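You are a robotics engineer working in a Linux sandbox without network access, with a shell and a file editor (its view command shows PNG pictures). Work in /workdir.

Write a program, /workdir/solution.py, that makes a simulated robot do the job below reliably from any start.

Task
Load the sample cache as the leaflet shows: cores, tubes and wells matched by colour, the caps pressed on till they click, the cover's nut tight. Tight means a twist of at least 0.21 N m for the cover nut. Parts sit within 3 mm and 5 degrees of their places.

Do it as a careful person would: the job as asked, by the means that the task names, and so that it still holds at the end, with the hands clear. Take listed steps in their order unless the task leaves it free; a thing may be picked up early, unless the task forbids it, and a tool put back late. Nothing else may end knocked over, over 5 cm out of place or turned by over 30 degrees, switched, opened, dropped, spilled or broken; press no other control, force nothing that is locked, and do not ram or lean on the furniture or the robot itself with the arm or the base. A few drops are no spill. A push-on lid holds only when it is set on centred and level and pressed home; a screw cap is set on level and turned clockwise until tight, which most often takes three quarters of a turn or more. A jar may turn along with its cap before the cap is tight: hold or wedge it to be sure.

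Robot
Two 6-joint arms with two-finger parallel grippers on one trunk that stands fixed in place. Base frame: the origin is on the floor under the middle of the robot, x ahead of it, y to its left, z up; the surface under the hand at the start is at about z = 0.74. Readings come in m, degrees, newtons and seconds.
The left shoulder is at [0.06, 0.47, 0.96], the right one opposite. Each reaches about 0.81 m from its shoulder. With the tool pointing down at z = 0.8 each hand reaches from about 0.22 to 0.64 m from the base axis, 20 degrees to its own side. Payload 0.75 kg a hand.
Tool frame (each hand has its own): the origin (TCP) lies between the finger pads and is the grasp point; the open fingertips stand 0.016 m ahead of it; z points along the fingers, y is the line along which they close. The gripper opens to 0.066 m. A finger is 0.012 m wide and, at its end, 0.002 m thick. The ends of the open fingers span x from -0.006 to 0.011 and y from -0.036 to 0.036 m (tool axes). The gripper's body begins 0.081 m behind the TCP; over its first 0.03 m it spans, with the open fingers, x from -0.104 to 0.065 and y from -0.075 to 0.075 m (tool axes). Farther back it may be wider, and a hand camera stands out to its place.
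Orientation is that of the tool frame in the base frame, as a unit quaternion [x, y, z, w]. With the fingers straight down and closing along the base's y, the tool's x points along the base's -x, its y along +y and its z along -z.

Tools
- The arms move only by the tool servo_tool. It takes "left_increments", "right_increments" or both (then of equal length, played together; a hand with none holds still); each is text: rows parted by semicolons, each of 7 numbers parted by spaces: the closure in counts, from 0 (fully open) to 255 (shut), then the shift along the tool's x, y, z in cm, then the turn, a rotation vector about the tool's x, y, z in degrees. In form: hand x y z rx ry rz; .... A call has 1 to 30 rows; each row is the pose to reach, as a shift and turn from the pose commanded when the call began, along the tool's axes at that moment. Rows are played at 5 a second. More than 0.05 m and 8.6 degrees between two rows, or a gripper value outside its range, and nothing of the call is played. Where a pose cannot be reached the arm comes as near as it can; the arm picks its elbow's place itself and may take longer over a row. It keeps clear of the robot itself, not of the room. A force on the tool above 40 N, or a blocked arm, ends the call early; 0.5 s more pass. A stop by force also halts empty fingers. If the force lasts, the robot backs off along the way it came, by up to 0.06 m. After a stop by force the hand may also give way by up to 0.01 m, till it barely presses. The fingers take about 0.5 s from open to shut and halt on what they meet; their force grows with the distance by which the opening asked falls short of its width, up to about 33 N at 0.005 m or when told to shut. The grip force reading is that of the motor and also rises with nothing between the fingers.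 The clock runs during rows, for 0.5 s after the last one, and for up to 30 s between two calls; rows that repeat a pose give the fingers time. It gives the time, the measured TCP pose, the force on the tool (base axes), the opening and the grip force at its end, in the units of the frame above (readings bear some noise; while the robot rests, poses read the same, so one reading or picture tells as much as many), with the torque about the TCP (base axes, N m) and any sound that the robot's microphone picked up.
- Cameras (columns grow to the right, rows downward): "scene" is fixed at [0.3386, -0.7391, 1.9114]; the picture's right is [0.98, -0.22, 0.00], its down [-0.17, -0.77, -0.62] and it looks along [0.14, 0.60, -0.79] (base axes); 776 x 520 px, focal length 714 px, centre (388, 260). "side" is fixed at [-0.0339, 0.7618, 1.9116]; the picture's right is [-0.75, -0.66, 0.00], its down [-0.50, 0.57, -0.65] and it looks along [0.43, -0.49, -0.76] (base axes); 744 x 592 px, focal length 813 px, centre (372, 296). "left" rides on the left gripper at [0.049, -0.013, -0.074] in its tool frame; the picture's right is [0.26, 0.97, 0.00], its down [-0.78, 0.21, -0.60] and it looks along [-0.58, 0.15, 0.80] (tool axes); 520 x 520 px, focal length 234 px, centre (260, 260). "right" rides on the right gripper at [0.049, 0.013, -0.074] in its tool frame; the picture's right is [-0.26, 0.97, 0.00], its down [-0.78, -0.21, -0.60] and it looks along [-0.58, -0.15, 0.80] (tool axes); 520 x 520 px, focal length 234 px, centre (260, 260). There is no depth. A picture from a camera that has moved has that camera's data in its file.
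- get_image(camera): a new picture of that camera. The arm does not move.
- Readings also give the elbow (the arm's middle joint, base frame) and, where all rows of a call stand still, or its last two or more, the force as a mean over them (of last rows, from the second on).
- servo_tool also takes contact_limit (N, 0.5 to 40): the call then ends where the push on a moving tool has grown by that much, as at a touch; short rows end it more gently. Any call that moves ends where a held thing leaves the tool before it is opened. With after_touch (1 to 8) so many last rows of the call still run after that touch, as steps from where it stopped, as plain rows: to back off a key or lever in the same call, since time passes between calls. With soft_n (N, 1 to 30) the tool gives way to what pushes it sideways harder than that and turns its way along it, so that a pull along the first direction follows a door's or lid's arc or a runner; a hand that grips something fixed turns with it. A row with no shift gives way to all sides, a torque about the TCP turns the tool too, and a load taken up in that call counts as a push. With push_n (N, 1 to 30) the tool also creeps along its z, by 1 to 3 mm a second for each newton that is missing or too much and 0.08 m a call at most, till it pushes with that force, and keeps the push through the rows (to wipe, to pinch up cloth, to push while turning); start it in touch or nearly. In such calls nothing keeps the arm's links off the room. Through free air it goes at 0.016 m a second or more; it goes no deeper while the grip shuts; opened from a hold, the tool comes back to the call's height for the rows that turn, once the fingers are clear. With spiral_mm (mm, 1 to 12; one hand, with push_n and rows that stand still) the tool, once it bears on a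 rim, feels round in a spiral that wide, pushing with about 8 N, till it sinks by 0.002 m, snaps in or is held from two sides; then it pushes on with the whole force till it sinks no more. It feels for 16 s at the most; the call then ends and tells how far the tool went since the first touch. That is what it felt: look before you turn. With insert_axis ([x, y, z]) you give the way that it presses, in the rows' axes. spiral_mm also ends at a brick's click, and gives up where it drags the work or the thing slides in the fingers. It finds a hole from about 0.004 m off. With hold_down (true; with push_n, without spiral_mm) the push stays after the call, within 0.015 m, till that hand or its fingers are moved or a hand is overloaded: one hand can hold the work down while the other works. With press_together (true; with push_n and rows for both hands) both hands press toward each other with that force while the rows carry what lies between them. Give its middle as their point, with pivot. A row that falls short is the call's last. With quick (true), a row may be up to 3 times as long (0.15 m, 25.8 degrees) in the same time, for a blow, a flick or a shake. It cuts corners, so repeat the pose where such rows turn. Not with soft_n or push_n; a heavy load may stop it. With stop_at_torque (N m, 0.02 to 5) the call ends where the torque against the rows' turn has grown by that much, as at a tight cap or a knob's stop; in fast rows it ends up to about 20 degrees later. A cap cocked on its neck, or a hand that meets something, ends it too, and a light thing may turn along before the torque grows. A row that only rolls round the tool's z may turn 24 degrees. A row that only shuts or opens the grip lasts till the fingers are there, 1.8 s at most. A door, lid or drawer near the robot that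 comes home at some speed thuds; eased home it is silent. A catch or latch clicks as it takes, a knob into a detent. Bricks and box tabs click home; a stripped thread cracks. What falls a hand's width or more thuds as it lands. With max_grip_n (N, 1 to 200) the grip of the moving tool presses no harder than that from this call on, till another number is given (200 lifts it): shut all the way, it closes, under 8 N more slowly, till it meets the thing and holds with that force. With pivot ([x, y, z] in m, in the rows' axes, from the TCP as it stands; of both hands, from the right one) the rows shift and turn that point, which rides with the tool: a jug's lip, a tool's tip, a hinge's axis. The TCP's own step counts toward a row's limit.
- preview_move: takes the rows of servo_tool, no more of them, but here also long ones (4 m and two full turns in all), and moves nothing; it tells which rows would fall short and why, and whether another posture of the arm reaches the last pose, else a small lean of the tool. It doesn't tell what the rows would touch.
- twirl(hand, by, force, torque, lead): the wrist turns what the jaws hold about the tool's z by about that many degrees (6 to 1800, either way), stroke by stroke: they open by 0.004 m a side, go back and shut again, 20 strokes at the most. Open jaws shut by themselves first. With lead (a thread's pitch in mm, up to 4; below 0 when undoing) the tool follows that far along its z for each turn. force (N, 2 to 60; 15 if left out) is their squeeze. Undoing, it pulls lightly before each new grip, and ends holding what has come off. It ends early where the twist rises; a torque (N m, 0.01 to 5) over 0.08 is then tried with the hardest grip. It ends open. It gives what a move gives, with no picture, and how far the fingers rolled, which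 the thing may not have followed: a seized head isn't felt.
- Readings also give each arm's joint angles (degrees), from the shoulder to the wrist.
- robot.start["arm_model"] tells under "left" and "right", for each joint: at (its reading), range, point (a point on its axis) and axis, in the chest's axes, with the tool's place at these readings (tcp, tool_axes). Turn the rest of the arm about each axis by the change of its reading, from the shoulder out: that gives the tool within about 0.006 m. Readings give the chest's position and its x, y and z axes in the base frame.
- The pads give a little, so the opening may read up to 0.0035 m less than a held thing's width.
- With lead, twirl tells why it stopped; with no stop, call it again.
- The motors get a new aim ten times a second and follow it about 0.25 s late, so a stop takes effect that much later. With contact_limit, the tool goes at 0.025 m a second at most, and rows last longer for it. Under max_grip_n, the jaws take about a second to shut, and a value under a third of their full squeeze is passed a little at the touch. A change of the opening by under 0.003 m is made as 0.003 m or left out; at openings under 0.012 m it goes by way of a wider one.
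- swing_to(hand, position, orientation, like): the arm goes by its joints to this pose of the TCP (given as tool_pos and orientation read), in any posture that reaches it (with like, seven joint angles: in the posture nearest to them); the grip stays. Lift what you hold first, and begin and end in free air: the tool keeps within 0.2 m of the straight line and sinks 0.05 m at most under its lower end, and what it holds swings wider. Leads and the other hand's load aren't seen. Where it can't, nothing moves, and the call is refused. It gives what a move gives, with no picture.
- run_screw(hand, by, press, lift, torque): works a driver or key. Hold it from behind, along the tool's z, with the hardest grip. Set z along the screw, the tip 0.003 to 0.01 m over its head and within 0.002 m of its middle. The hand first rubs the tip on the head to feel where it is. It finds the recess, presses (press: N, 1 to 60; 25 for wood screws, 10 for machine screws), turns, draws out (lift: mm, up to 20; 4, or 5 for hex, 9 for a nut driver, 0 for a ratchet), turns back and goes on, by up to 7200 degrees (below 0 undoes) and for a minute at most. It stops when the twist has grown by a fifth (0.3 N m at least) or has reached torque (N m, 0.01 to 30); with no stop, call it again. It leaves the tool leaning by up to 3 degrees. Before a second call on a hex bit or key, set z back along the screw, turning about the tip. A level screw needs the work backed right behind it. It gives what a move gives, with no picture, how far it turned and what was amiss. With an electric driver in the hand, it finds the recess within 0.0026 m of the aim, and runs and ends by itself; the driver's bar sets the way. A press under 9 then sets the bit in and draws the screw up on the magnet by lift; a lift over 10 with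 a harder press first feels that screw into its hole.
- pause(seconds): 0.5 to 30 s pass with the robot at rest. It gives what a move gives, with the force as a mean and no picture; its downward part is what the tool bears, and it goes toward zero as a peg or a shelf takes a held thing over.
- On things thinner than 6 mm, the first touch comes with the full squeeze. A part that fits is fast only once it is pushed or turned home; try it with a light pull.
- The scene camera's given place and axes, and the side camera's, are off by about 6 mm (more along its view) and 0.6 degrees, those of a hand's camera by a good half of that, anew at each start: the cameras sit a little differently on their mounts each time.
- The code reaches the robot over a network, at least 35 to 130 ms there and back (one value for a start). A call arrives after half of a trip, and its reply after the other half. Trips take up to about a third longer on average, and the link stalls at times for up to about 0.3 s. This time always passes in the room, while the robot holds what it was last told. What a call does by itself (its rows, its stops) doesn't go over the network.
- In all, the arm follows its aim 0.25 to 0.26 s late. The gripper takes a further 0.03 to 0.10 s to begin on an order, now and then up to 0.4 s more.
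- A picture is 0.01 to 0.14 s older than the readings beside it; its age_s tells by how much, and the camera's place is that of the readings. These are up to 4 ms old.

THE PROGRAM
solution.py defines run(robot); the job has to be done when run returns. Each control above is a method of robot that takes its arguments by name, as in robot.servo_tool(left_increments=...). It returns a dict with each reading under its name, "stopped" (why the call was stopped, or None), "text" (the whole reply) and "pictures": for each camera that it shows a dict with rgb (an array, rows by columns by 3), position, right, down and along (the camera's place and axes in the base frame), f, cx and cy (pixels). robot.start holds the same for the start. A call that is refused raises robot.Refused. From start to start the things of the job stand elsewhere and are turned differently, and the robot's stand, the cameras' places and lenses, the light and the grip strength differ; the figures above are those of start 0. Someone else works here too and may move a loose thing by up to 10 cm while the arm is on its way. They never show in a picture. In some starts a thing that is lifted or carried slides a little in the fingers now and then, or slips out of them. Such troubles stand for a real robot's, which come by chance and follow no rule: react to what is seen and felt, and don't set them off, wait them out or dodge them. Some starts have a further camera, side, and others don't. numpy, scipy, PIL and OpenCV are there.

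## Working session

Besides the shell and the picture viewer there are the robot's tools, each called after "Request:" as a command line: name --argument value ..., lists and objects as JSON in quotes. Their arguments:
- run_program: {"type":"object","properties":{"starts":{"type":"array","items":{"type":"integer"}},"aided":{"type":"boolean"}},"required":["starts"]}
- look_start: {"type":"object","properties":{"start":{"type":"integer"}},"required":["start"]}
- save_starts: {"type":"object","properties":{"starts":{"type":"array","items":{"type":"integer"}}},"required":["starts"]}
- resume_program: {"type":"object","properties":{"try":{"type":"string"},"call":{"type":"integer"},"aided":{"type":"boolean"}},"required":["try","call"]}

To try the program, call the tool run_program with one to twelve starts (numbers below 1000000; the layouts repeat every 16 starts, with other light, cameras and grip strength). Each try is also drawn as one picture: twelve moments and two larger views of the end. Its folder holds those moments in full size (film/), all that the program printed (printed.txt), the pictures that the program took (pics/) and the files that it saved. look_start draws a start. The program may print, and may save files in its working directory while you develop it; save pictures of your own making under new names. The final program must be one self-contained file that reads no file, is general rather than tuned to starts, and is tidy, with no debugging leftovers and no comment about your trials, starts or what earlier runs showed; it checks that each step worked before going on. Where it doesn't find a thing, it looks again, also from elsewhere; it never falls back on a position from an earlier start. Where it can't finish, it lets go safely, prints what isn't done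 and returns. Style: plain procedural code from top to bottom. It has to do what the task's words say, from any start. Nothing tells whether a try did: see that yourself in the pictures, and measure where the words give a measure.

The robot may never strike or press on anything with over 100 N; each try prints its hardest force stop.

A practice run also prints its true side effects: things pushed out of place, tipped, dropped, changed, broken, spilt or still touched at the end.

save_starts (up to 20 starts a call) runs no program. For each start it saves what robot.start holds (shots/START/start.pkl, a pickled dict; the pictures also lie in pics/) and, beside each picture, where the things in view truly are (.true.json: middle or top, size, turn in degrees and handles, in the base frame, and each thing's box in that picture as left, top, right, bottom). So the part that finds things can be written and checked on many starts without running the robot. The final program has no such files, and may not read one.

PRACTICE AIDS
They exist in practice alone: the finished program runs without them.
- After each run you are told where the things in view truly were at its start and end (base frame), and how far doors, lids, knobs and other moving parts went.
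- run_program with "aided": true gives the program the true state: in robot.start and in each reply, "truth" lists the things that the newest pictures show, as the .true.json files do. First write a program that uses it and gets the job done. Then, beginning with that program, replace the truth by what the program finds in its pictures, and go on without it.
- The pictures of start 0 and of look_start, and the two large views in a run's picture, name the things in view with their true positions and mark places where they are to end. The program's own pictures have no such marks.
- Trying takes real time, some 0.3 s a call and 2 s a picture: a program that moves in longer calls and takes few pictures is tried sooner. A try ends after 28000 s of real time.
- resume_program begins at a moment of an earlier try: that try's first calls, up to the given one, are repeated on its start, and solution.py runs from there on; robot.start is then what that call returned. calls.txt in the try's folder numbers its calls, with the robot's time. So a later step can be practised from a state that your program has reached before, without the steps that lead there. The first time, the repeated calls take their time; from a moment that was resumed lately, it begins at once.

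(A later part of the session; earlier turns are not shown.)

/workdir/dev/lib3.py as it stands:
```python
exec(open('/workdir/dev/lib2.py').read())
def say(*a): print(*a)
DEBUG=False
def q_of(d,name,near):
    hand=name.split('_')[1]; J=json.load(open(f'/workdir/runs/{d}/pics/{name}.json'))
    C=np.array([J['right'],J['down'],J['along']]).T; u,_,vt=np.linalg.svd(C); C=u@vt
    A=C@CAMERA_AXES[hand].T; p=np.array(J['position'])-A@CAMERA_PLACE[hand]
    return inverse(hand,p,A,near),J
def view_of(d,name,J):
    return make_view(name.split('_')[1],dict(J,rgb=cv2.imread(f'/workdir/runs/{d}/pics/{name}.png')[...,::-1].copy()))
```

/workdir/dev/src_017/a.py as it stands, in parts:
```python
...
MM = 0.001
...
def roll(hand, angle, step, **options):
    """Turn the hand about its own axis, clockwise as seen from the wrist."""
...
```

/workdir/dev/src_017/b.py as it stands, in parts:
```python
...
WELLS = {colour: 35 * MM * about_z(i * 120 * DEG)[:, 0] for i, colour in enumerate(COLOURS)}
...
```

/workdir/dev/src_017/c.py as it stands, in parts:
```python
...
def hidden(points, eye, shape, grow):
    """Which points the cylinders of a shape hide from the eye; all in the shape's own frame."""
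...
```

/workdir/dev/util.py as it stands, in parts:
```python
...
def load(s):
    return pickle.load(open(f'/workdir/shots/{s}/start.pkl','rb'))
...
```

```bash
cd /workdir; export OMP_NUM_THREADS=1 OPENBLAS_NUM_THREADS=1; cat > dev/t66.py <<'E'
exec(open('/workdir/dev/lib3.py').read())
D=pickle.load(open('dev/rings.pkl','rb'))
def marks(rgb):
    r,g,b=np.moveaxis(np.log(rgb+12),-1,0)
    return np.clip([(r-np.maximum(g,b)-.3)/.4,(g-np.maximum(r,b)-.25)/.25,(np.log(105)-np.maximum(g,r))/.3],0,1)
LOAD=np.array([[*w[:2],r*MM,a*MM,b*MM] for w in WELLS.values() for r,a,b in ((10.5,32,67),(12.5,67,92))]+[[0,0,9*MM,32*MM,110*MM],[0,0,17*MM,97*MM,135*MM]])
for o in D:
    pts=o['ring'].reshape(-1,3); s=(o['free'].ravel()>.99)&~hidden(pts,(o['eye']-o['p'])@o['axes'],LOAD,0)
    for body,p,A in o['held']: s&=~hidden((o['P'].reshape(-1,3)-p)@A,(o['eye']-p)@A,body,2*MM)
    o['shown']=s.reshape(3,-1)
for name in ('raw','excl','rg'):
    R=[]
    for o in D:
        m=marks(o['rgb'])
        if name=='excl': m[2]*=1-np.maximum(m[0],m[1])
        if name=='rg': m[2]=0
        M=(m*o['shown']).sum(-1)/(o['shown'].sum(-1)+10)
        votes=np.array([np.trace(np.roll(M,-k,1)) for k in range(3)]); s=np.sort(votes)
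        R.append((s[2]-s[1])*(1 if votes.argmax()==0 else -1))
    R=np.array(R); held=np.array([bool(o['held']) for o in D]); mo=np.array([o['mounted'] for o in D])
    print(name,'wrong',np.sort(R)[:6],[(D[i]['d'],D[i]['n']) for i in np.argsort(R)[:3]],'free',np.percentile(R[~held&(mo<9)],[1,5,25,50]),'held',np.percentile(R[held&(mo<9)],[1,5,25,50]),'late',np.percentile(R[mo>=9],[1,5,25,50]))
E
python3 dev/t66.py
```

```text
raw wrong [-0.33 -0.33 -0.32 -0.25 -0.25 -0.23] [('014_start9', 560), ('023_start825', 1037), ('023_start825', 1032)] free [0.01 0.14 0.71 1.37] held [0.05 0.36 0.75 1.18] late [-0.24 -0.05  0.04  0.76]
excl wrong [-0.19 -0.16 -0.13 -0.13 -0.1  -0.09] [('023_start822', 651), ('023_start822', 941), ('023_start825', 1037)] free [0.01 0.15 0.74 1.39] held [0.16 0.55 0.99 1.38] late [-0.03  0.    0.45  1.06]
rg wrong [0. 0. 0. 0. 0. 0.] [('024_start828', 131), ('024_start822', 756), ('013_start0', 167)] free [0.   0.   0.49 0.98] held [0.01 0.22 0.68 0.98] late [0.   0.   0.26 0.67]
```

```bash
cd /workdir; ls; wc -l src/*.py; cat src/d.py
```

```text
__pycache__
build.sh
dev
final.py
pics
runs
shots
solution.py
src
start0
v
  234 src/a.py
  162 src/b.py
  183 src/c.py
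   92 src/d.py
  191 src/e.py
  302 src/f.py
  139 src/g.py
  344 src/h.py
  138 src/i.py
 1785 total

# ---------------------------------------------------------------- calibration by the base

SIGHT_SPREAD = np.r_[[0.25 * MM] * 3, [0.1 * DEG] * 3]
sightings = []


def sighting_error(sighting):
    """How far a sighting puts the base from its place, and how that changes with the errors and the place."""
    view = aim_view(sighting)
    p, axes = view["eye"] + view["axes"] @ sighting["p"], view["axes"] @ sighting["turn"]
    x, y, yaw = base_places[sighting["place"]]
    _, tool, joint_axes, points = chain(view["hand"], view["q"] + arm[view["hand"]]["error"][:6])
    slope = np.zeros((6, 21))
    slope[:, :6] = np.c_[np.cross(joint_axes, p - points), joint_axes].T
    slope[:3, 6:9] = tool
    slope[:, 9:12] = np.c_[np.cross(tool.T, p - view["eye"]), tool.T].T
    slope[:3, 12:15] = np.eye(3)
    slope[:, 15:18] = np.c_[np.cross(np.eye(3), p - points[0]), np.eye(3)].T
    slope[[0, 1, 5], [18, 19, 20]] = -1
    whiten = sighting["whiten"] @ np.kron(np.eye(2), view["axes"].T)
    return whiten @ np.r_[p - [x, y, TABLE_Z], turn_vector(axes @ about_z(-yaw))], whiten @ slope


def calibrate():
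    """Fit both arms' errors and the base's places to all sightings."""
    size = 36 + 3 * len(base_places)
    prior = np.r_[np.tile(ERROR_SPREAD ** -2, 2), np.full(size - 36, 1e-3)]
    for _ in range(4):
        known = np.r_[arm["left"]["error"], arm["right"]["error"], np.zeros(size - 36)]
        normal, pull = np.diag(prior), -prior * known
        for sighting in sightings:
            error, slope = sighting_error(sighting)
            first, place = 18 * HANDS.index(sighting["hand"]), 36 + 3 * sighting["place"]
            columns = np.r_[first:first + 18, place:place + 3]
            weight = 1 / np.sqrt(1 + error @ error / 20)
            normal[np.ix_(columns, columns)] += weight * slope.T @ slope
            pull[columns] -= weight * slope.T @ error
        step = np.linalg.solve(normal, pull)
        for i, hand in enumerate(HANDS):
            arm[hand]["error"] = arm[hand]["error"] + step[18 * i:18 * i + 18]
        base_places[:] = list(np.array(base_places) + step[36:].reshape(-1, 3))
    link["doubt"] = np.linalg.inv(normal)


def add_sighting(view, fit, moved=False):
    """Learn from one fit of the base; one that does not agree with the others means that the base has moved."""
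    to_camera = np.kron(np.eye(2), view["axes"].T)
    doubt = to_camera @ np.linalg.inv(fit["information"] + np.eye(6)) @ to_camera.T + np.diag(SIGHT_SPREAD ** 2)
    sighting = {"hand": view["hand"], "q": view["q"], "p": (fit["p"] - view["eye"]) @ view["axes"],
                "turn": view["axes"].T @ fit["axes"], "whiten": np.linalg.cholesky(np.linalg.inv(doubt)).T,
                "place": len(base_places) - 1}
    if base_places and not moved:
        error, slope = sighting_error(sighting)
        first = 18 * HANDS.index(view["hand"])
        columns = np.r_[first:first + 18, -3:0]
        moved = error @ np.linalg.solve(np.eye(6) + slope @ link["doubt"][np.ix_(columns, columns)] @ slope.T, error) > 60
    if moved or not base_places:
        base_places.append(np.r_[fit["p"][:2], np.arctan2(fit["axes"][1, 0], fit["axes"][0, 0])])
        sighting["place"] += 1
    sightings.append(sighting)
    calibrate()


def fit_base(view, p, axes):
    """The base's outline fitted in one view from about this pose, or None."""
    blocks = [(BODIES[part["kind"]][-1:], p + axes @ part["p"], axes @ part["axes"]) for part in parts if part["frame"] == "base"]
    blocks += [(BODIES[part["kind"]][-1:], *part_pose(part)) for part in parts if part["frame"] in HANDS]
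    for reaches in ((5, 3, 2, 1.5, 1.5), (9, 6, 4, 3, 2, 1.5, 1.5)):
        fit = fit_edges([view], SHAPES["base"], p, axes, [0.02] * 3 + [0.1] * 3, reaches, blocks)
        if fit["support"] > 0.68 and fit["count"] > 90 and fit["axes"][2, 2] > 0.99:
            return fit
    return None


def see_base(view, moved=False, search=True):
    """Look for the base in a view, first where it was; tells whether it is in there."""
    fit = fit_base(view, *base_pose()) if base_places else None
    if fit is None and search:
        fit = next(filter(None, (fit_base(view, p, axes) for p, axes in spot_base(view))), None)
    if fit:
        add_sighting(view, fit, moved)
    return fit is not None


def line_up(view):
    """Shift a view's camera so that it sees the base's top just where that is known to be."""
    fit = fit_base(aim_view(view), *base_pose())
    if fit:
        say('    line up', view['hand'], (base_pose()[0] + BASE_HEIGHT * UP - fit["p"] - BASE_HEIGHT * fit["axes"][:, 2]) / MM)
        view["eye"] = view["eye"] + base_pose()[0] - fit["p"] + BASE_HEIGHT * (UP - fit["axes"][:, 2])
    return view
```

```bash
cd /workdir; cat src/c.py; cat dev/t64.py; cat dev/t65.py; cat dev/t66.py
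```

```text
# ---------------------------------------------------------------- pictures

CAMERA_PLACE = {"left": np.array([0.0485, -0.0129, -0.0737]), "right": np.array([0.0485, 0.0129, -0.0737])}
CAMERA_AXES = {"left": turn(np.array([-31.16, -23.99, 72.43]) * DEG), "right": turn(np.array([-25.65, -33.38, 100.80]) * DEG)}

def aim_view(view):
    """Give a view its camera's place and axes, as well as they are known by now."""
    hand = view["hand"]
    p, axes = pose(hand, view["q"])
    error = arm[hand]["error"]
    view.update(eye=p + axes @ (CAMERA_PLACE[hand] + error[6:9]), axes=axes @ turn(error[9:12]) @ CAMERA_AXES[hand])
    return view


def make_view(hand, picture):
    """A picture with its camera's pose, and with a mask of what neither hand hides."""
    view = aim_view({"hand": hand, "q": arm[hand]["q"], "rgb": picture["rgb"], "f": picture["f"],
                     "centre": np.array([picture["cx"], picture["cy"]]) - 0.5})
    covered = np.zeros(picture["rgb"].shape[:2], np.uint8)
    for owner in HANDS:
        p, axes = pose(owner)
        for piece in hand_pieces(arm[owner]["opening"])[:6 if owner == hand else None]:
            corners = p + piece @ axes.T
            if ((corners - view["eye"]) @ view["axes"][:, 2]).max() > 0.02:
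                cv2.fillConvexPoly(covered, cv2.convexHull(project(view, corners).astype(np.int32)), 1)
    covered[int(0.87 * len(covered)):] = 1
    margin = 5 if sum(s["hand"] == hand for s in sightings) > 5 else 25
    view["free"] = 1 - cv2.dilate(covered, np.ones((margin, margin)))
    return view


def look(hand):
    return make_view(hand, link["robot"].get_image(camera=hand)["pictures"][hand])


def project(view, points):
    local = (points - view["eye"]) @ view["axes"]
    return local[..., :2] / np.maximum(local[..., 2:], 0.005) * view["f"] + view["centre"]


def sample(image, pixels):
    """The image at these pixels, zero outside of it."""
    flat = pixels.reshape(-1, 2).astype(np.float32)
    padded = np.zeros((len(flat) // 1024 + 1, 1024, 2), np.float32)
    padded.reshape(-1, 2)[:len(flat)] = flat
    values = cv2.remap(image, padded, None, cv2.INTER_LINEAR).reshape((-1,) + image.shape[2:])
    return values[:len(flat)].reshape(pixels.shape[:-1] + image.shape[2:]).astype(np.float32)


def hidden(points, eye, shape, grow):
    """Which points the cylinders of a shape hide from the eye; all in the shape's own frame."""
    ray = eye - points
    flat = (ray[:, :2] ** 2).sum(1) + 1e-12
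    rise = np.where(np.abs(ray[:, 2]) < 1e-9, 1e-9, ray[:, 2])
    covered = np.zeros(len(points), bool)
    for x, y, radius, bottom, top in shape:
        offset = points[:, :2] - [x, y]
        middle = -(offset * ray[:, :2]).sum(1) / flat
        square = middle ** 2 - ((offset ** 2).sum(1) - (radius + grow) ** 2) / flat
        half = np.sqrt(np.maximum(square, 0))
        low, high = np.sort([(bottom - grow - points[:, 2]) / rise, (top + grow - points[:, 2]) / rise], 0)
        if top + grow > bottom - grow:
            covered |= np.maximum(np.maximum(middle - half, low), 0) < np.minimum(np.minimum(middle + half, high), 1)
    return covered


def sunk(points, eye):
    """Which points the core holder hides from the eye."""
    share = (HOLDER_Z - 2 * MM - points[..., 2:]) / np.maximum(eye[2] - points[..., 2:], MM)
    return (share[..., 0] > 0) & (floor_at(points + share * (eye - points), "ground") > BOARD_Z)


def outline(shape, eye, spacing):
    """Points and tangents of the rims and flanks that show to the eye, in the shape's own frame."""
    points, tangents = [], []
    for x, y, radius, bottom, top in shape:
        angles = np.linspace(0, 2 * np.pi, int(np.clip(2 * np.pi * radius / spacing, 16, 100)), endpoint=False)
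        out = np.c_[np.cos(angles), np.sin(angles), 0 * angles]
        foot = np.array([x, y, 0])
        facing = out @ (eye - foot) > radius
        rims = [(top, facing | (eye[2] > top)), (bottom, facing | (eye[2] < bottom))]
        for z, shown in rims if top > bottom else [(top, np.ones(len(out), bool))]:
            points.append(foot + radius * out[shown] + z * UP)
            tangents.append(np.cross(UP, out[shown]))
        distance = np.linalg.norm((eye - foot)[:2])
        count = int(min((top - bottom) / spacing, 30))
        if count and distance > radius:
            heights = bottom + (top - bottom) * (np.arange(count) + 0.5) / count
            for side in (-1, 1):
                angle = np.arctan2(eye[1] - y, eye[0] - x) + side * np.arccos(radius / distance)
                points.append(foot + radius * about_z(angle)[:, 0] + heights[:, None] * UP)
                tangents.append(np.tile(UP, (count, 1)))
    points, tangents = np.vstack(points), np.vstack(tangents)
    shown = ~hidden(points, eye, shape, -0.1 * MM)
    return points[shown], tangents[shown]


def match_edges(view, shape, p, axes, reach, blocks):
    """For each outline point: how its pixel moves with the pose, and how far off the nearest strong edge lies."""
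    spacing = 2.5 * np.linalg.norm(view["eye"] - p) / view["f"]
    points, tangents = outline(shape, (view["eye"] - p) @ axes, spacing)
    points, tangents = p + points @ axes.T, tangents @ axes.T
    pixels = project(view, points)
    shown = (sample(view["free"], pixels) > 0.99) & (np.abs(pixels - view["centre"]).max(1) < view["centre"].min() - reach - 3)
    shown &= ~sunk(points, view["eye"])
    for body, place, body_axes in blocks:
        shown &= ~hidden((points - place) @ body_axes, (view["eye"] - place) @ body_axes, body, 1 * MM)
    points, tangents, pixels = points[shown], tangents[shown], pixels[shown]
    normal = unit((project(view, points + 1e-4 * tangents) - pixels)[:, ::-1] * [1, -1] + 1e-12)
    steps = np.arange(-reach - 2, reach + 2.1, 0.25)
    profile = sample(view["rgb"], pixels[:, None] + normal[:, None] * steps[:, None])
    change = np.linalg.norm(profile[:, 6:] - profile[:, :-6], axis=2)
    steps = steps[3:-3]
    best = (np.sqrt(change) * np.exp(-0.5 * (steps / reach) ** 2)).argmax(1)
    near = np.abs(steps - steps[best][:, None]) < 1.3
    peak = (change * near).max(1, initial=0)
    crest = np.maximum(change - 0.7 * peak[:, None], 0) * near
    offset = (crest * steps).sum(1) / (crest.sum(1) + 1e-9)
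    strength = np.clip((peak - 6) / 14, 0, 1)
    local = (points - view["eye"]) @ view["axes"]
    slope = np.c_[normal, -(normal * local[:, :2]).sum(1) / local[:, 2]] * view["f"] / local[:, 2:] @ view["axes"].T
    return np.c_[slope, np.cross(points - p, slope)], offset, strength


def fit_edges(views, shape, p, axes, spread, reaches=(6, 4, 3, 2, 1.5), blocks=()):
    """Move a shape till its outline lies on the edges; `spread` is the doubt about its place and turn."""
    spread = np.diag(spread) if np.ndim(spread) == 1 else spread
    prior = np.linalg.inv(spread @ spread.T)
    moved = np.zeros(6)
    for reach in reaches:
        matches = [match_edges(view, shape, p, axes, reach, blocks) for view in views]
        slope, offset, strength = (np.concatenate(part) for part in zip(*matches))
        step = np.zeros(6)
        for scale in np.array([1, 0.5, 0.25, 0.25]) * reach:
            weight = strength / (1 + ((offset - slope @ step) / scale) ** 2) ** 2 / (0.5 * reach) ** 2
            information = slope.T @ (slope * weight[:, None])
            step = np.linalg.solve(information + prior, slope.T @ (weight * offset) - prior @ moved)
        p, axes, moved = p + step[:3], turn(step[3:]) @ axes, moved + step
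    good = strength * (np.abs(offset - slope @ step) < 0.9)
    last = good[len(good) - len(matches[-1][1]):]
    return {"p": p, "axes": axes, "information": information, "count": len(good), "support": good.sum() / max(len(good), 1),
            "last_support": last.sum() / (len(last) + 10)}


def plan_grid(low, high, cell):
    x, y = (np.arange(a, b, cell) for a, b in zip(low, high))
    return np.stack(np.meshgrid(x, y, indexing="ij"), -1)


def ring_kernel(inner, outer, cell):
    size = int(outer / cell) + 1
    radius = np.hypot(*np.mgrid[-size:size + 1, -size:size + 1]) * cell
    kernel = ((radius >= inner) & (radius <= outer)).astype(np.float32)
    return kernel / kernel.sum()


def spot_base(view):
    """The likeliest rough poses of the base in one view, by its pale top and the colours of its three rings."""
    cell = 2 * MM
    grid = plan_grid((0.2, -0.45), (0.76, 0.45), cell)
    pixels = project(view, np.dstack([grid, np.full(grid.shape[:2], TABLE_Z + BASE_HEIGHT)]))
    free = sample(view["free"], pixels)
    r, g, b = np.moveaxis(np.log(sample(view["rgb"], pixels) + 12), -1, 0)
    light = (r + g + b) / 3
    marks = {"red": (r - np.maximum(g, b) - 0.3) / 0.4, "green": (g - np.maximum(r, b) - 0.25) / 0.25,
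             "black": (np.log(105) - np.maximum(g, r)) / 0.3}
    pale = np.clip((0.3 - np.abs(r - b)) / 0.1, 0, 1) * np.clip((0.19 - np.abs(g - (r + b) / 2)) / 0.08, 0, 1) * (light > np.log(85))

    def mean_over(image, inner, outer):
        kernel = ring_kernel(inner, outer, cell)
        return cv2.filter2D(np.clip(image, 0, 1).astype(np.float32) * free + 0.35 * (1 - free), -1, kernel)

    rings = {colour: mean_over(mark, 11.5 * MM, 15.5 * MM) - 0.5 * mean_over(mark, 18.5 * MM, 22 * MM)
             for colour, mark in marks.items()}
    disc = mean_over(pale, 0, 52 * MM) - mean_over(pale, 58 * MM, 68 * MM)
    yaws = np.arange(0, 360, 5) * DEG
    scores = np.array([2 * disc + sum(np.roll(ring, -np.rint(about_z(yaw) @ WELLS[colour] / cell)[:2].astype(int), (0, 1))
                                      for colour, ring in rings.items()) for yaw in yaws])
    best = scores.max(0) * (free > 0.5)
    peaks = np.argwhere(best == ndimage.maximum_filter(best, 9))
    peaks = sorted(map(tuple, peaks), key=lambda peak: -best[peak])[:3]
    return [(np.r_[grid[peak], TABLE_Z], about_z(yaws[scores[(slice(None), *peak)].argmax()])) for peak in peaks]
exec(open('/workdir/dev/lib3.py').read())
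import os
d='024_start828'; loadck(d,287); print(np.array(base_places)[-10:]/[MM,MM,DEG])
V=views_of(d,259,268); loadck(d,259); ims=[]
for v in V:
    setarms(v); aim_view(v); f=fit_base(v,*base_pose()); S=spot_base(v)
    print(v['n'],v['hand'],f and round(f['support'],2),[(p[:2]*1000,round(np.arctan2(A[1,0],A[0,0])/DEG),(lambda f:f and round(f['support'],2))(fit_base(v,p,A))) for p,A in S])
    ims.append(cv2.resize(draw(v,SHAPES['base'],*base_pose()),(400,400)))
cv2.imwrite('v/a.png',np.hstack(ims))
for d in sorted(os.listdir('runs')):
    if os.path.exists(f'runs/{d}/ck') and d>='013':
        bp=np.array(loadlog(d)[2]); dy=wrap(np.diff(bp[:,2]))/DEG; dp=np.linalg.norm(np.diff(bp[:,:2],axis=0),axis=1)/MM
        big=[(i,round(a),round(b)) for i,(a,b) in enumerate(zip(dy,dp)) if abs(a)>50 or (i>8 and (abs(a)>5 or b>6))]
        if big: print(d,big)
exec(open('/workdir/dev/lib3.py').read())
import os
say=lambda *a:None
out=[]
runs=[d for d in sorted(os.listdir('runs')) if os.path.exists(f'runs/{d}/ck') and d[:3] in ('013','014','016','022','023','024')]
for d in runs:
    cks=sorted(int(f[:-4]) for f in os.listdir(f'runs/{d}/ck')); loadck(d,cks[0]); V=views_of(d,0,10**6); cur=None
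    T=open(f'runs/{d}/out.txt').read()
    for v in V:
        k=max([c for c in cks if c<v['n']],default=cks[0])
        if d=='024_start828' and v['n']>268: break
        if k!=cur: loadck(d,k); cur=k; last=list(base_places)
        setarms(v); aim_view(v)
        cands=[last[-1]] if v['n']>cks[0] else [last[0],last[-1]]
        for b in cands:
            p,A=np.r_[b[:2],TABLE_Z],about_z(b[2])
            if np.abs(project(v,p)-v['centre']).max()>330: continue
            f=fit_base(v,p,A)
            if f:
                ring=np.array([[w+r*MM*s[:,0]+BASE_HEIGHT*UP for s in SPINS for r in (12.5,15)] for w in WELLS.values()]); P=f['p']+ring@f['axes'].T; px=project(v,P)
                held=[(BODIES[q['kind']][-1:],*part_pose(q)) for q in parts if q['frame'] in HANDS]
                out.append(dict(d=d,n=v['n'],ring=ring,P=P,rgb=sample(v['rgb'],px),free=sample(v['free'],px),eye=v['eye'],p=f['p'],axes=f['axes'],held=held,mounted=sum(q['frame']=='base' for q in parts) if v['n']>cks[0] else 0))
                break
    print(d,len(out),end='; ',flush=True)
pickle.dump(out,open('dev/rings.pkl','wb'))
exec(open('/workdir/dev/lib3.py').read())
D=pickle.load(open('dev/rings.pkl','rb'))
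def marks(rgb):
    r,g,b=np.moveaxis(np.log(rgb+12),-1,0)
    return np.clip([(r-np.maximum(g,b)-.3)/.4,(g-np.maximum(r,b)-.25)/.25,(np.log(105)-np.maximum(g,r))/.3],0,1)
LOAD=np.array([[*w[:2],r*MM,a*MM,b*MM] for w in WELLS.values() for r,a,b in ((10.5,32,67),(12.5,67,92))]+[[0,0,9*MM,32*MM,110*MM],[0,0,17*MM,97*MM,135*MM]])
for o in D:
    pts=o['ring'].reshape(-1,3); s=(o['free'].ravel()>.99)&~hidden(pts,(o['eye']-o['p'])@o['axes'],LOAD,0)
    for body,p,A in o['held']: s&=~hidden((o['P'].reshape(-1,3)-p)@A,(o['eye']-p)@A,body,2*MM)
    o['shown']=s.reshape(3,-1)
for name in ('raw','excl','rg'):
    R=[]
    for o in D:
        m=marks(o['rgb'])
        if name=='excl': m[2]*=1-np.maximum(m[0],m[1])
        if name=='rg': m[2]=0
        M=(m*o['shown']).sum(-1)/(o['shown'].sum(-1)+10)
        votes=np.array([np.trace(np.roll(M,-k,1)) for k in range(3)]); s=np.sort(votes)
        R.append((s[2]-s[1])*(1 if votes.argmax()==0 else -1))
    R=np.array(R); held=np.array([bool(o['held']) for o in D]); mo=np.array([o['mounted'] for o in D])
    print(name,'wrong',np.sort(R)[:6],[(D[i]['d'],D[i]['n']) for i in np.argsort(R)[:3]],'free',np.percentile(R[~held&(mo<9)],[1,5,25,50]),'held',np.percentile(R[held&(mo<9)],[1,5,25,50]),'late',np.percentile(R[mo>=9],[1,5,25,50]))
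```

```bash
cd /workdir; cat src/h.py
```

```text
# ---------------------------------------------------------------- taking stock


def take_stock(views):
    """Map the table and find all loose parts in these views."""
    for part in parts:
        if part["frame"] == "room":
            part["frame"] = None
    balance([aim_view(view) for view in views])
    map_ground(views)
    find_parts(views)
    map_heaps()
    say('stock', stock_report())


def look_round():
    """Survey the table, and look more closely all over it if something is missing; gives the views."""
    views = survey("right") + survey("left")
    take_stock(views)
    if not base_places or any(part["frame"] is None for part in parts):
        for y in (-0.38, -0.2, -0.04, 0.04, 0.2, 0.38):
            for x in (0.3, 0.47, 0.64):
                p = np.array([x, y, TABLE_Z])
                view = look_from(nearer_hand(p), p, 0.5 * np.sign(y), 0.07, 0.22)
                if view:
                    see_base(view)
                    views.append(view)
        take_stock(views)
    return views


# ---------------------------------------------------------------- where parts go

# For each kind, in mm over the table: its foot when seated, the mouth that it passes, and how far over the seat it may be let go.
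SEATS = {"tube": (8, 32.5, (0, 5, 10, 15)), "core": (30, 78.4, (10, 14, 18, 24)), "cap": (67.3, 78.4, (0,)),
         "spacer": (32, 125, (5, 15, 25, 35)), "cover": (93.3, 125, (0,)), "nut": (118.5, 125, (0,))}


def seat_of(part):
    p, axes = base_pose()
    return p + axes @ WELLS.get(part.get("well"), np.zeros(3)) + SEATS[part["kind"]][0] * MM * UP


def seat_targets(part):
    drops = SEATS[part["kind"]][2]
    return [(0.1 * (drop - drops[0]) * MM, seat_of(part) + drop * MM * UP, np.eye(3)) for drop in drops]


def free_spots(part):
    """For each hand, a place on bare table near it with much room round it."""
    grid = np.insert(plan_grid((0.27, -0.34), (0.44, 0.34), 0.01), 2, TABLE_Z, -1)
    cells = np.rint((grid[..., :2] - MAP_LOW) / MAP_CELL).astype(int)
    gap = (ndimage.distance_transform_edt(room["floor"] < TABLE_Z + 4 * MM) * MAP_CELL)[cells[..., 0], cells[..., 1]]
    for solid in bodies(part):
        gap = np.minimum(gap, distance_to(grid + 0.01 * UP, *solid))
    scores = [np.minimum(gap, 0.1) - 0.2 * np.linalg.norm(grid[..., :2] - [0.36, 0.19 * SIDE[hand]], axis=-1) for hand in HANDS]
    return [grid.reshape(-1, 3)[score.argmax()] for score in scores]


def stand_targets(part):
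    return [(0, spot, np.eye(3)) for spot in free_spots(part)]


def lay_targets(part):
    """Poses on its side, best with the foot pointing away from the nearer shoulder."""
    targets = []
    for spot in free_spots(part):
        for swerve in np.arange(-90, 91, 30) * DEG:
            direction = -about_z(heading_to(nearer_hand(spot), spot) + swerve)[:, 0]
            foot = spot + WIDTH[part["kind"]] / 2 * UP - direction * LENGTH[part["kind"]] / 2
            targets.append((0.8 * MM * abs(swerve), foot, axes_along(direction)))
    return targets


def steepest(part):
    """How far the hand may lean when it seats this part."""
    return 30 if part["kind"] == "cap" else 55


def plan_for(part):
    """A way to pick a part: to its seat if that can be, else to stand it near by, else to lay it where it is handier."""
    plan = plan_move(part, seat_targets(part), range(-steepest(part), steepest(part) + 1, 5))
    plan = plan or plan_move(part, stand_targets(part), range(-55, 56, 5))
    leans = [lean * sign for lean in range(40, 141, 10) for sign in (1, -1)]
    skews = (20, -20, 70, -70, 90) if part["kind"] == "cap" else (20, -20, 40, -40, 52, -52)
    return plan or plan_move(part, lay_targets(part), leans) or plan_move(part, lay_targets(part), leans, skews)


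def goal_for(part):
    """For a held part: whether it can go to its seat, and the joints that bring it there or else onto the table."""
    hand, around = part["frame"], (bodies(part), None)
    if -part["axes"][2, 2] > np.cos((steepest(part) + 4) * DEG):
        q = drop_pose(hand, part["kind"], part, seat_targets(part), around)[1]
        if q is not None:
            return True, q
    q = drop_pose(hand, part["kind"], part, stand_targets(part), around)[1]
    return False, drop_pose(hand, part["kind"], part, lay_targets(part), around)[1] if q is None else q


# ---------------------------------------------------------------- picking and placing


def holds(part):
    """Tells whether the fingers are still on the part; if not, its place is no longer known."""
    hand = part["frame"]
    if -7.5 * MM * (1 if part["kind"] == "nut" else 0.6) < arm[hand]["opening"] - WIDTH[part["kind"]] < 3 * MM:
        return True
    say('  LOST', arm[hand]["opening"])
    part["frame"] = None
    set_fingers(hand, WIDTH[part["kind"]] + 14 * MM)
    rise(hand, 0.05)
    set_fingers(hand, FULL_OPENING)
    return False


def foot_at(part, q):
    p, axes = pose(part["frame"], q)
    return p + axes @ part["p"]


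def close_in(hand, p, axes, step):
    """Go straight to a pose, and make up for what the soft joints fall short of it."""
    for _ in range(3):
        reply = line(hand, p, axes, step)
        say('    off', (pose(hand)[0] - p) / MM)
        if reply["stopped"] or np.linalg.norm((pose(hand)[0] - p) * [1, 1, 0.5]) < 0.9 * MM:
            break
    return not reply["stopped"]


def pick_up(part):
    plan = plan_for(part)
    if plan is None:
        say('  NO PLAN')
        part["frame"] = None
        return
    hand = plan["hand"]
    say('  plan', hand, plan['q'] / DEG, 'lean', round(np.arccos(-plan['grip']['axes'][2, 2]) / DEG), 'score', round(plan['score'] / MM, 1))
    set_fingers(hand, FULL_OPENING)
    views = [look_from(hand, middle_of(part), 0.6 * SIDE[hand], 0.08, 0.12, part)]
    if not travel(hand, lifted(hand, plan["q"], 0.045)):
        return
    if not refit_loose([view for view in views + [look(hand)] if view], part):
        part["frame"] = None
        return
    q = pick_pose(hand, part, plan["grip"], (bodies(part), None), near=plan["q"])[1]
    if q is None or np.linalg.norm(pose(hand, q)[0] - pose(hand, plan["q"])[0]) > 0.012:
        return
    set_fingers(hand, plan["grip"]["opening"])
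    line(hand, *pose(hand, lifted(hand, q, 0.025)))
    reached = close_in(hand, *pose(hand, q), 0.008)
    if not reached or np.linalg.norm(pose(hand)[0] - pose(hand, q)[0]) > 5 * MM:
        rise(hand, 0.05)
        return
    set_fingers(hand, 0)
    say('  shut', arm[hand]['opening'])
    put(part, hand, part["p"], part["axes"])
    by_ends = part["kind"] == "cap" and abs(part["axes"][1, 2]) > 0.7
    along = unit(part["axes"][:, 2] * ([0, 1, 0] if by_ends else [1, 0, 1]))
    middle = (part["p"] + part["axes"][:, 2] * ((GRIP_POINT - part["p"]) @ part["axes"][:, 2])) * [1, 0, 1]
    part.update(p=middle - along * ((GRIP_POINT - part["p"]) @ part["axes"][:, 2]), axes=axes_along(along))
    if holds(part):
        rise(hand, 0.03, 0.008)
        holds(part)


def bring_to(part, foot, direction):
    """The tool pose nearest to the present one that has the part's foot here and its axis this way."""
    now = part_pose(part)[1][:, 2]
    normal = np.cross(now, direction)
    axes = turn(unit(normal + 1e-12) * np.arctan2(np.linalg.norm(normal), now @ direction)) @ pose(part["frame"])[1]
    return foot - axes @ part["p"], axes


def over_seat(part, z):
    """The tool pose that has a held part plumb over its seat, with its foot so high; after misses, a little to each side in turn."""
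    aside = np.clip(part["misses"] - 1, 0, 3) * 0.6 * MM * about_z(part["misses"] * 137 * DEG)[:2, 0]
    return bring_to(part, np.r_[seat_of(part)[:2] + aside, z], UP)


def let_go(part, frame, wider):
    hand = part["frame"]
    place = part_pose(part)
    set_fingers(hand, WIDTH[part["kind"]] + wider)
    put(part, frame, *place)
    rise(hand, 0.04)
    set_fingers(hand, FULL_OPENING)


def put_down(part, q):
    """Set a held part on the table as these joints would."""
    hand = part["frame"]
    foot, direction = foot_at(part, q), pose(hand, q)[1] @ part["axes"][:, 2]
    say('  put down', foot / MM, direction, q / DEG)
    if not travel(hand, lifted(hand, q, 0.03)) or not holds(part):
        return
    refit_held([look(hand)], part)
    if part_pose(part)[1][:, 2] @ direction < np.cos(8 * DEG):
        return
    line(hand, *bring_to(part, foot + 8 * MM * UP, direction), step=0.008)
    line(hand, *bring_to(part, foot - 0.5 * MM * UP, direction), step=0.003)
    if holds(part):
        let_go(part, "room", 14 * MM)


def set_aside(part):
    """Let a held part go just over a free place on the table, however it hangs."""
    hand = part["frame"]
    spot = free_spots(part)[HANDS.index(hand)]
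    axes = tool_axes(heading_to(hand, spot), 0)
    q = solve(hand, spot + (1 * MM - (hand_body(hand) @ axes.T)[:, 2].min()) * UP, axes)
    say('  SET ASIDE', spot)
    if q is not None:
        travel(hand, q)
    let_go(part, "room", 14 * MM)
    part["frame"] = None


def measure_over_base(part):
    """Find the base and the held part in the same two views, the holding hand's first; tells whether both were found."""
    hand, looker = part["frame"], OTHER[part["frame"]]
    foot, closing = part_pose(part)[0], pose(hand)[1][:, 1]
    swerve = np.clip(wrap(2 * (np.arctan2(closing[1], closing[0]) - heading_to(looker, foot))) / 2, -30 * DEG, 30 * DEG)
    side = look_from(looker, foot, swerve, 0.18, 0.11, part)
    views = [view for view in (look(hand), side) if view]
    first = next((view for view in views if see_base(view, True, False)), None)
    say('  base', first and first['hand'], len(views), (base_places[-1] - base_places[-2]) / [MM, MM, DEG])
    if first is None:
        find_base(looker, True)
        return False
    return holds(part) and refit_held([line_up(view) for view in views], part)


def press_cap(part):
    """Push a cap that sits on its tube's neck down till it clicks."""
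    hand = part["frame"]
    for forces in ((8, 15, 20, 24), (12, 20, 25), (15, 22, 27)):
        for force in forces:
            q = solve(hand, *over_seat(part, part_pose(part)[0][2]), arm[hand]["q"])
            reply = play(hand, [press(hand, arm[hand]["q"] if q is None else q, middle_of(part), -force * UP)] * 3, step=0.003)
            say('   press', force, (part_pose(part)[0] - seat_of(part)) / MM, reply[hand + '_wrist_force'])
            if clicked(reply):
                relax(hand)
                return True
        relax(hand)
    return False


def clicked(reply):
    return "snap" in reply["text"] or "click" in reply["text"]


def is_seated(part, hand):
    """Look whether a part that was let go stands at its seat; one that sticks above it counts as loose again."""
    kind = part["kind"]
    for looker, swerve in ((OTHER[hand], None), (hand, 0.7), (hand, -0.7)):
        view = look(looker) if swerve is None else look_from(looker, seat_of(part) + LENGTH[kind] * UP, swerve, 0.14, 0.1, part)
        if view is None:
            continue
        see_base(view, search=False)
        spread = np.r_[np.array([0.7, 0.7, 2]) * MM, [1.5 * DEG] * 3]
        fits = [fit_shape([aim_view(view)], part, seat_of(part) + lift * MM * UP, np.eye(3), spread, (4, 3, 2, 1.5))
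                for lift in range(0, 31, 6)]
        fit = max(fits, key=lambda fit: fit["score"] - 0.08 * (fit is not fits[0]))
        say('  seated?', round(float(fit["support"]), 2), fit["count"], (fit["p"] - seat_of(part)) / MM, [round(float(f["score"]), 2) for f in fits])
        if fit["support"] > 0.5 and fit["count"] > 15 and abs(fit["p"][2] - seat_of(part)[2]) < 3 * MM:
            put(part, "base", seat_of(part), np.eye(3))
            return True
    if fit["support"] > 0.6:
        put(part, "room", fit["p"], fit["axes"])
    else:
        part["frame"] = None
    return False


def set_in(part, q):
    """Bring a held part over its seat, measure there, and lower it in."""
    hand, kind = part["frame"], part["kind"]
    mouth, end = TABLE_Z + SEATS[kind][1] * MM, foot_at(part, q)[2]
    over, was = lifted(hand, q, mouth + 0.012 - end), base_pose()[0]
    if np.linalg.norm((part_pose(part)[0] - seat_of(part))[:2]) > 0.01 or np.abs(arm[hand]["q"] - over).max() > 12 * DEG:
        if not travel(hand, lifted(hand, q, STUD_TOP + 0.012 - end)) or not holds(part):
            return
        if not see_base(look(hand), True):
            say('  NOTE base unseen from above', link['robot'].n)
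            find_base(OTHER[hand], True)
        if np.linalg.norm(base_pose()[0] - was) > 5 * MM:
            return
    if line(hand, *pose(hand, over))["stopped"] or not measure_over_base(part):
        return
    say('  ', tr(part))

    goal = solve(hand, *over_seat(part, end), q)
    if goal is None or np.linalg.norm(pose(hand, goal)[0] - pose(hand, q)[0]) > 8 * MM or np.abs(goal - q).max() > 12 * DEG:
        return
    close_in(hand, *over_seat(part, mouth + 3 * MM), 0.005)
    reply = line(hand, *over_seat(part, mouth - 7 * MM), step=0.004)
    say('   in', (part_pose(part)[0] - np.r_[seat_of(part)[:2], mouth - 7 * MM]) / MM, reply[hand + '_wrist_force'])
    if part_pose(part)[0][2] > mouth - 2.5 * MM:
        say('   BLOCKED')
        part["misses"] += 1
        rise(hand, 0.015, 0.005)
        return
    if kind == "cap":
        if not (clicked(reply) or press_cap(part)):
            rise(hand, 0.025, 0.004)
            return
    elif end < mouth - 8 * MM:
        line(hand, *over_seat(part, end), step=0.008)
        say('   end', (part_pose(part)[0] - np.r_[seat_of(part)[:2], end]) / MM)
    let_go(part, "base", 7 * MM)
    is_seated(part, hand)
    say('  ', tr(part))


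def mount(part):
    """Get a part from wherever it is to its seat, with a new grip where one leads nowhere; tells whether it is there."""
    searches = attempts = 0
    for _ in range(40):
        say('==', part['kind'], part['colour'], part['frame'], 'call', link['robot'].n); checkpoint()
        if part["frame"] == "base":
            return True
        if part["frame"] is None:
            searches += 1
            if searches > 5:
                return False
            look_round()
        elif part["frame"] == "room":
            if np.linalg.norm(base_pose()[0] - HOME) > 0.05 and part["kind"] not in ("cover", "nut"):
                base_at_home()
            attempts = part["misses"] = 0
            pick_up(part)
        elif holds(part):
            attempts += 1
            to_seat, q = goal_for(part)
            if q is None or attempts > 7:
                set_aside(part)
            elif to_seat:
                set_in(part, q)
            else:
                put_down(part, q)
    return part["frame"] == "base"
```

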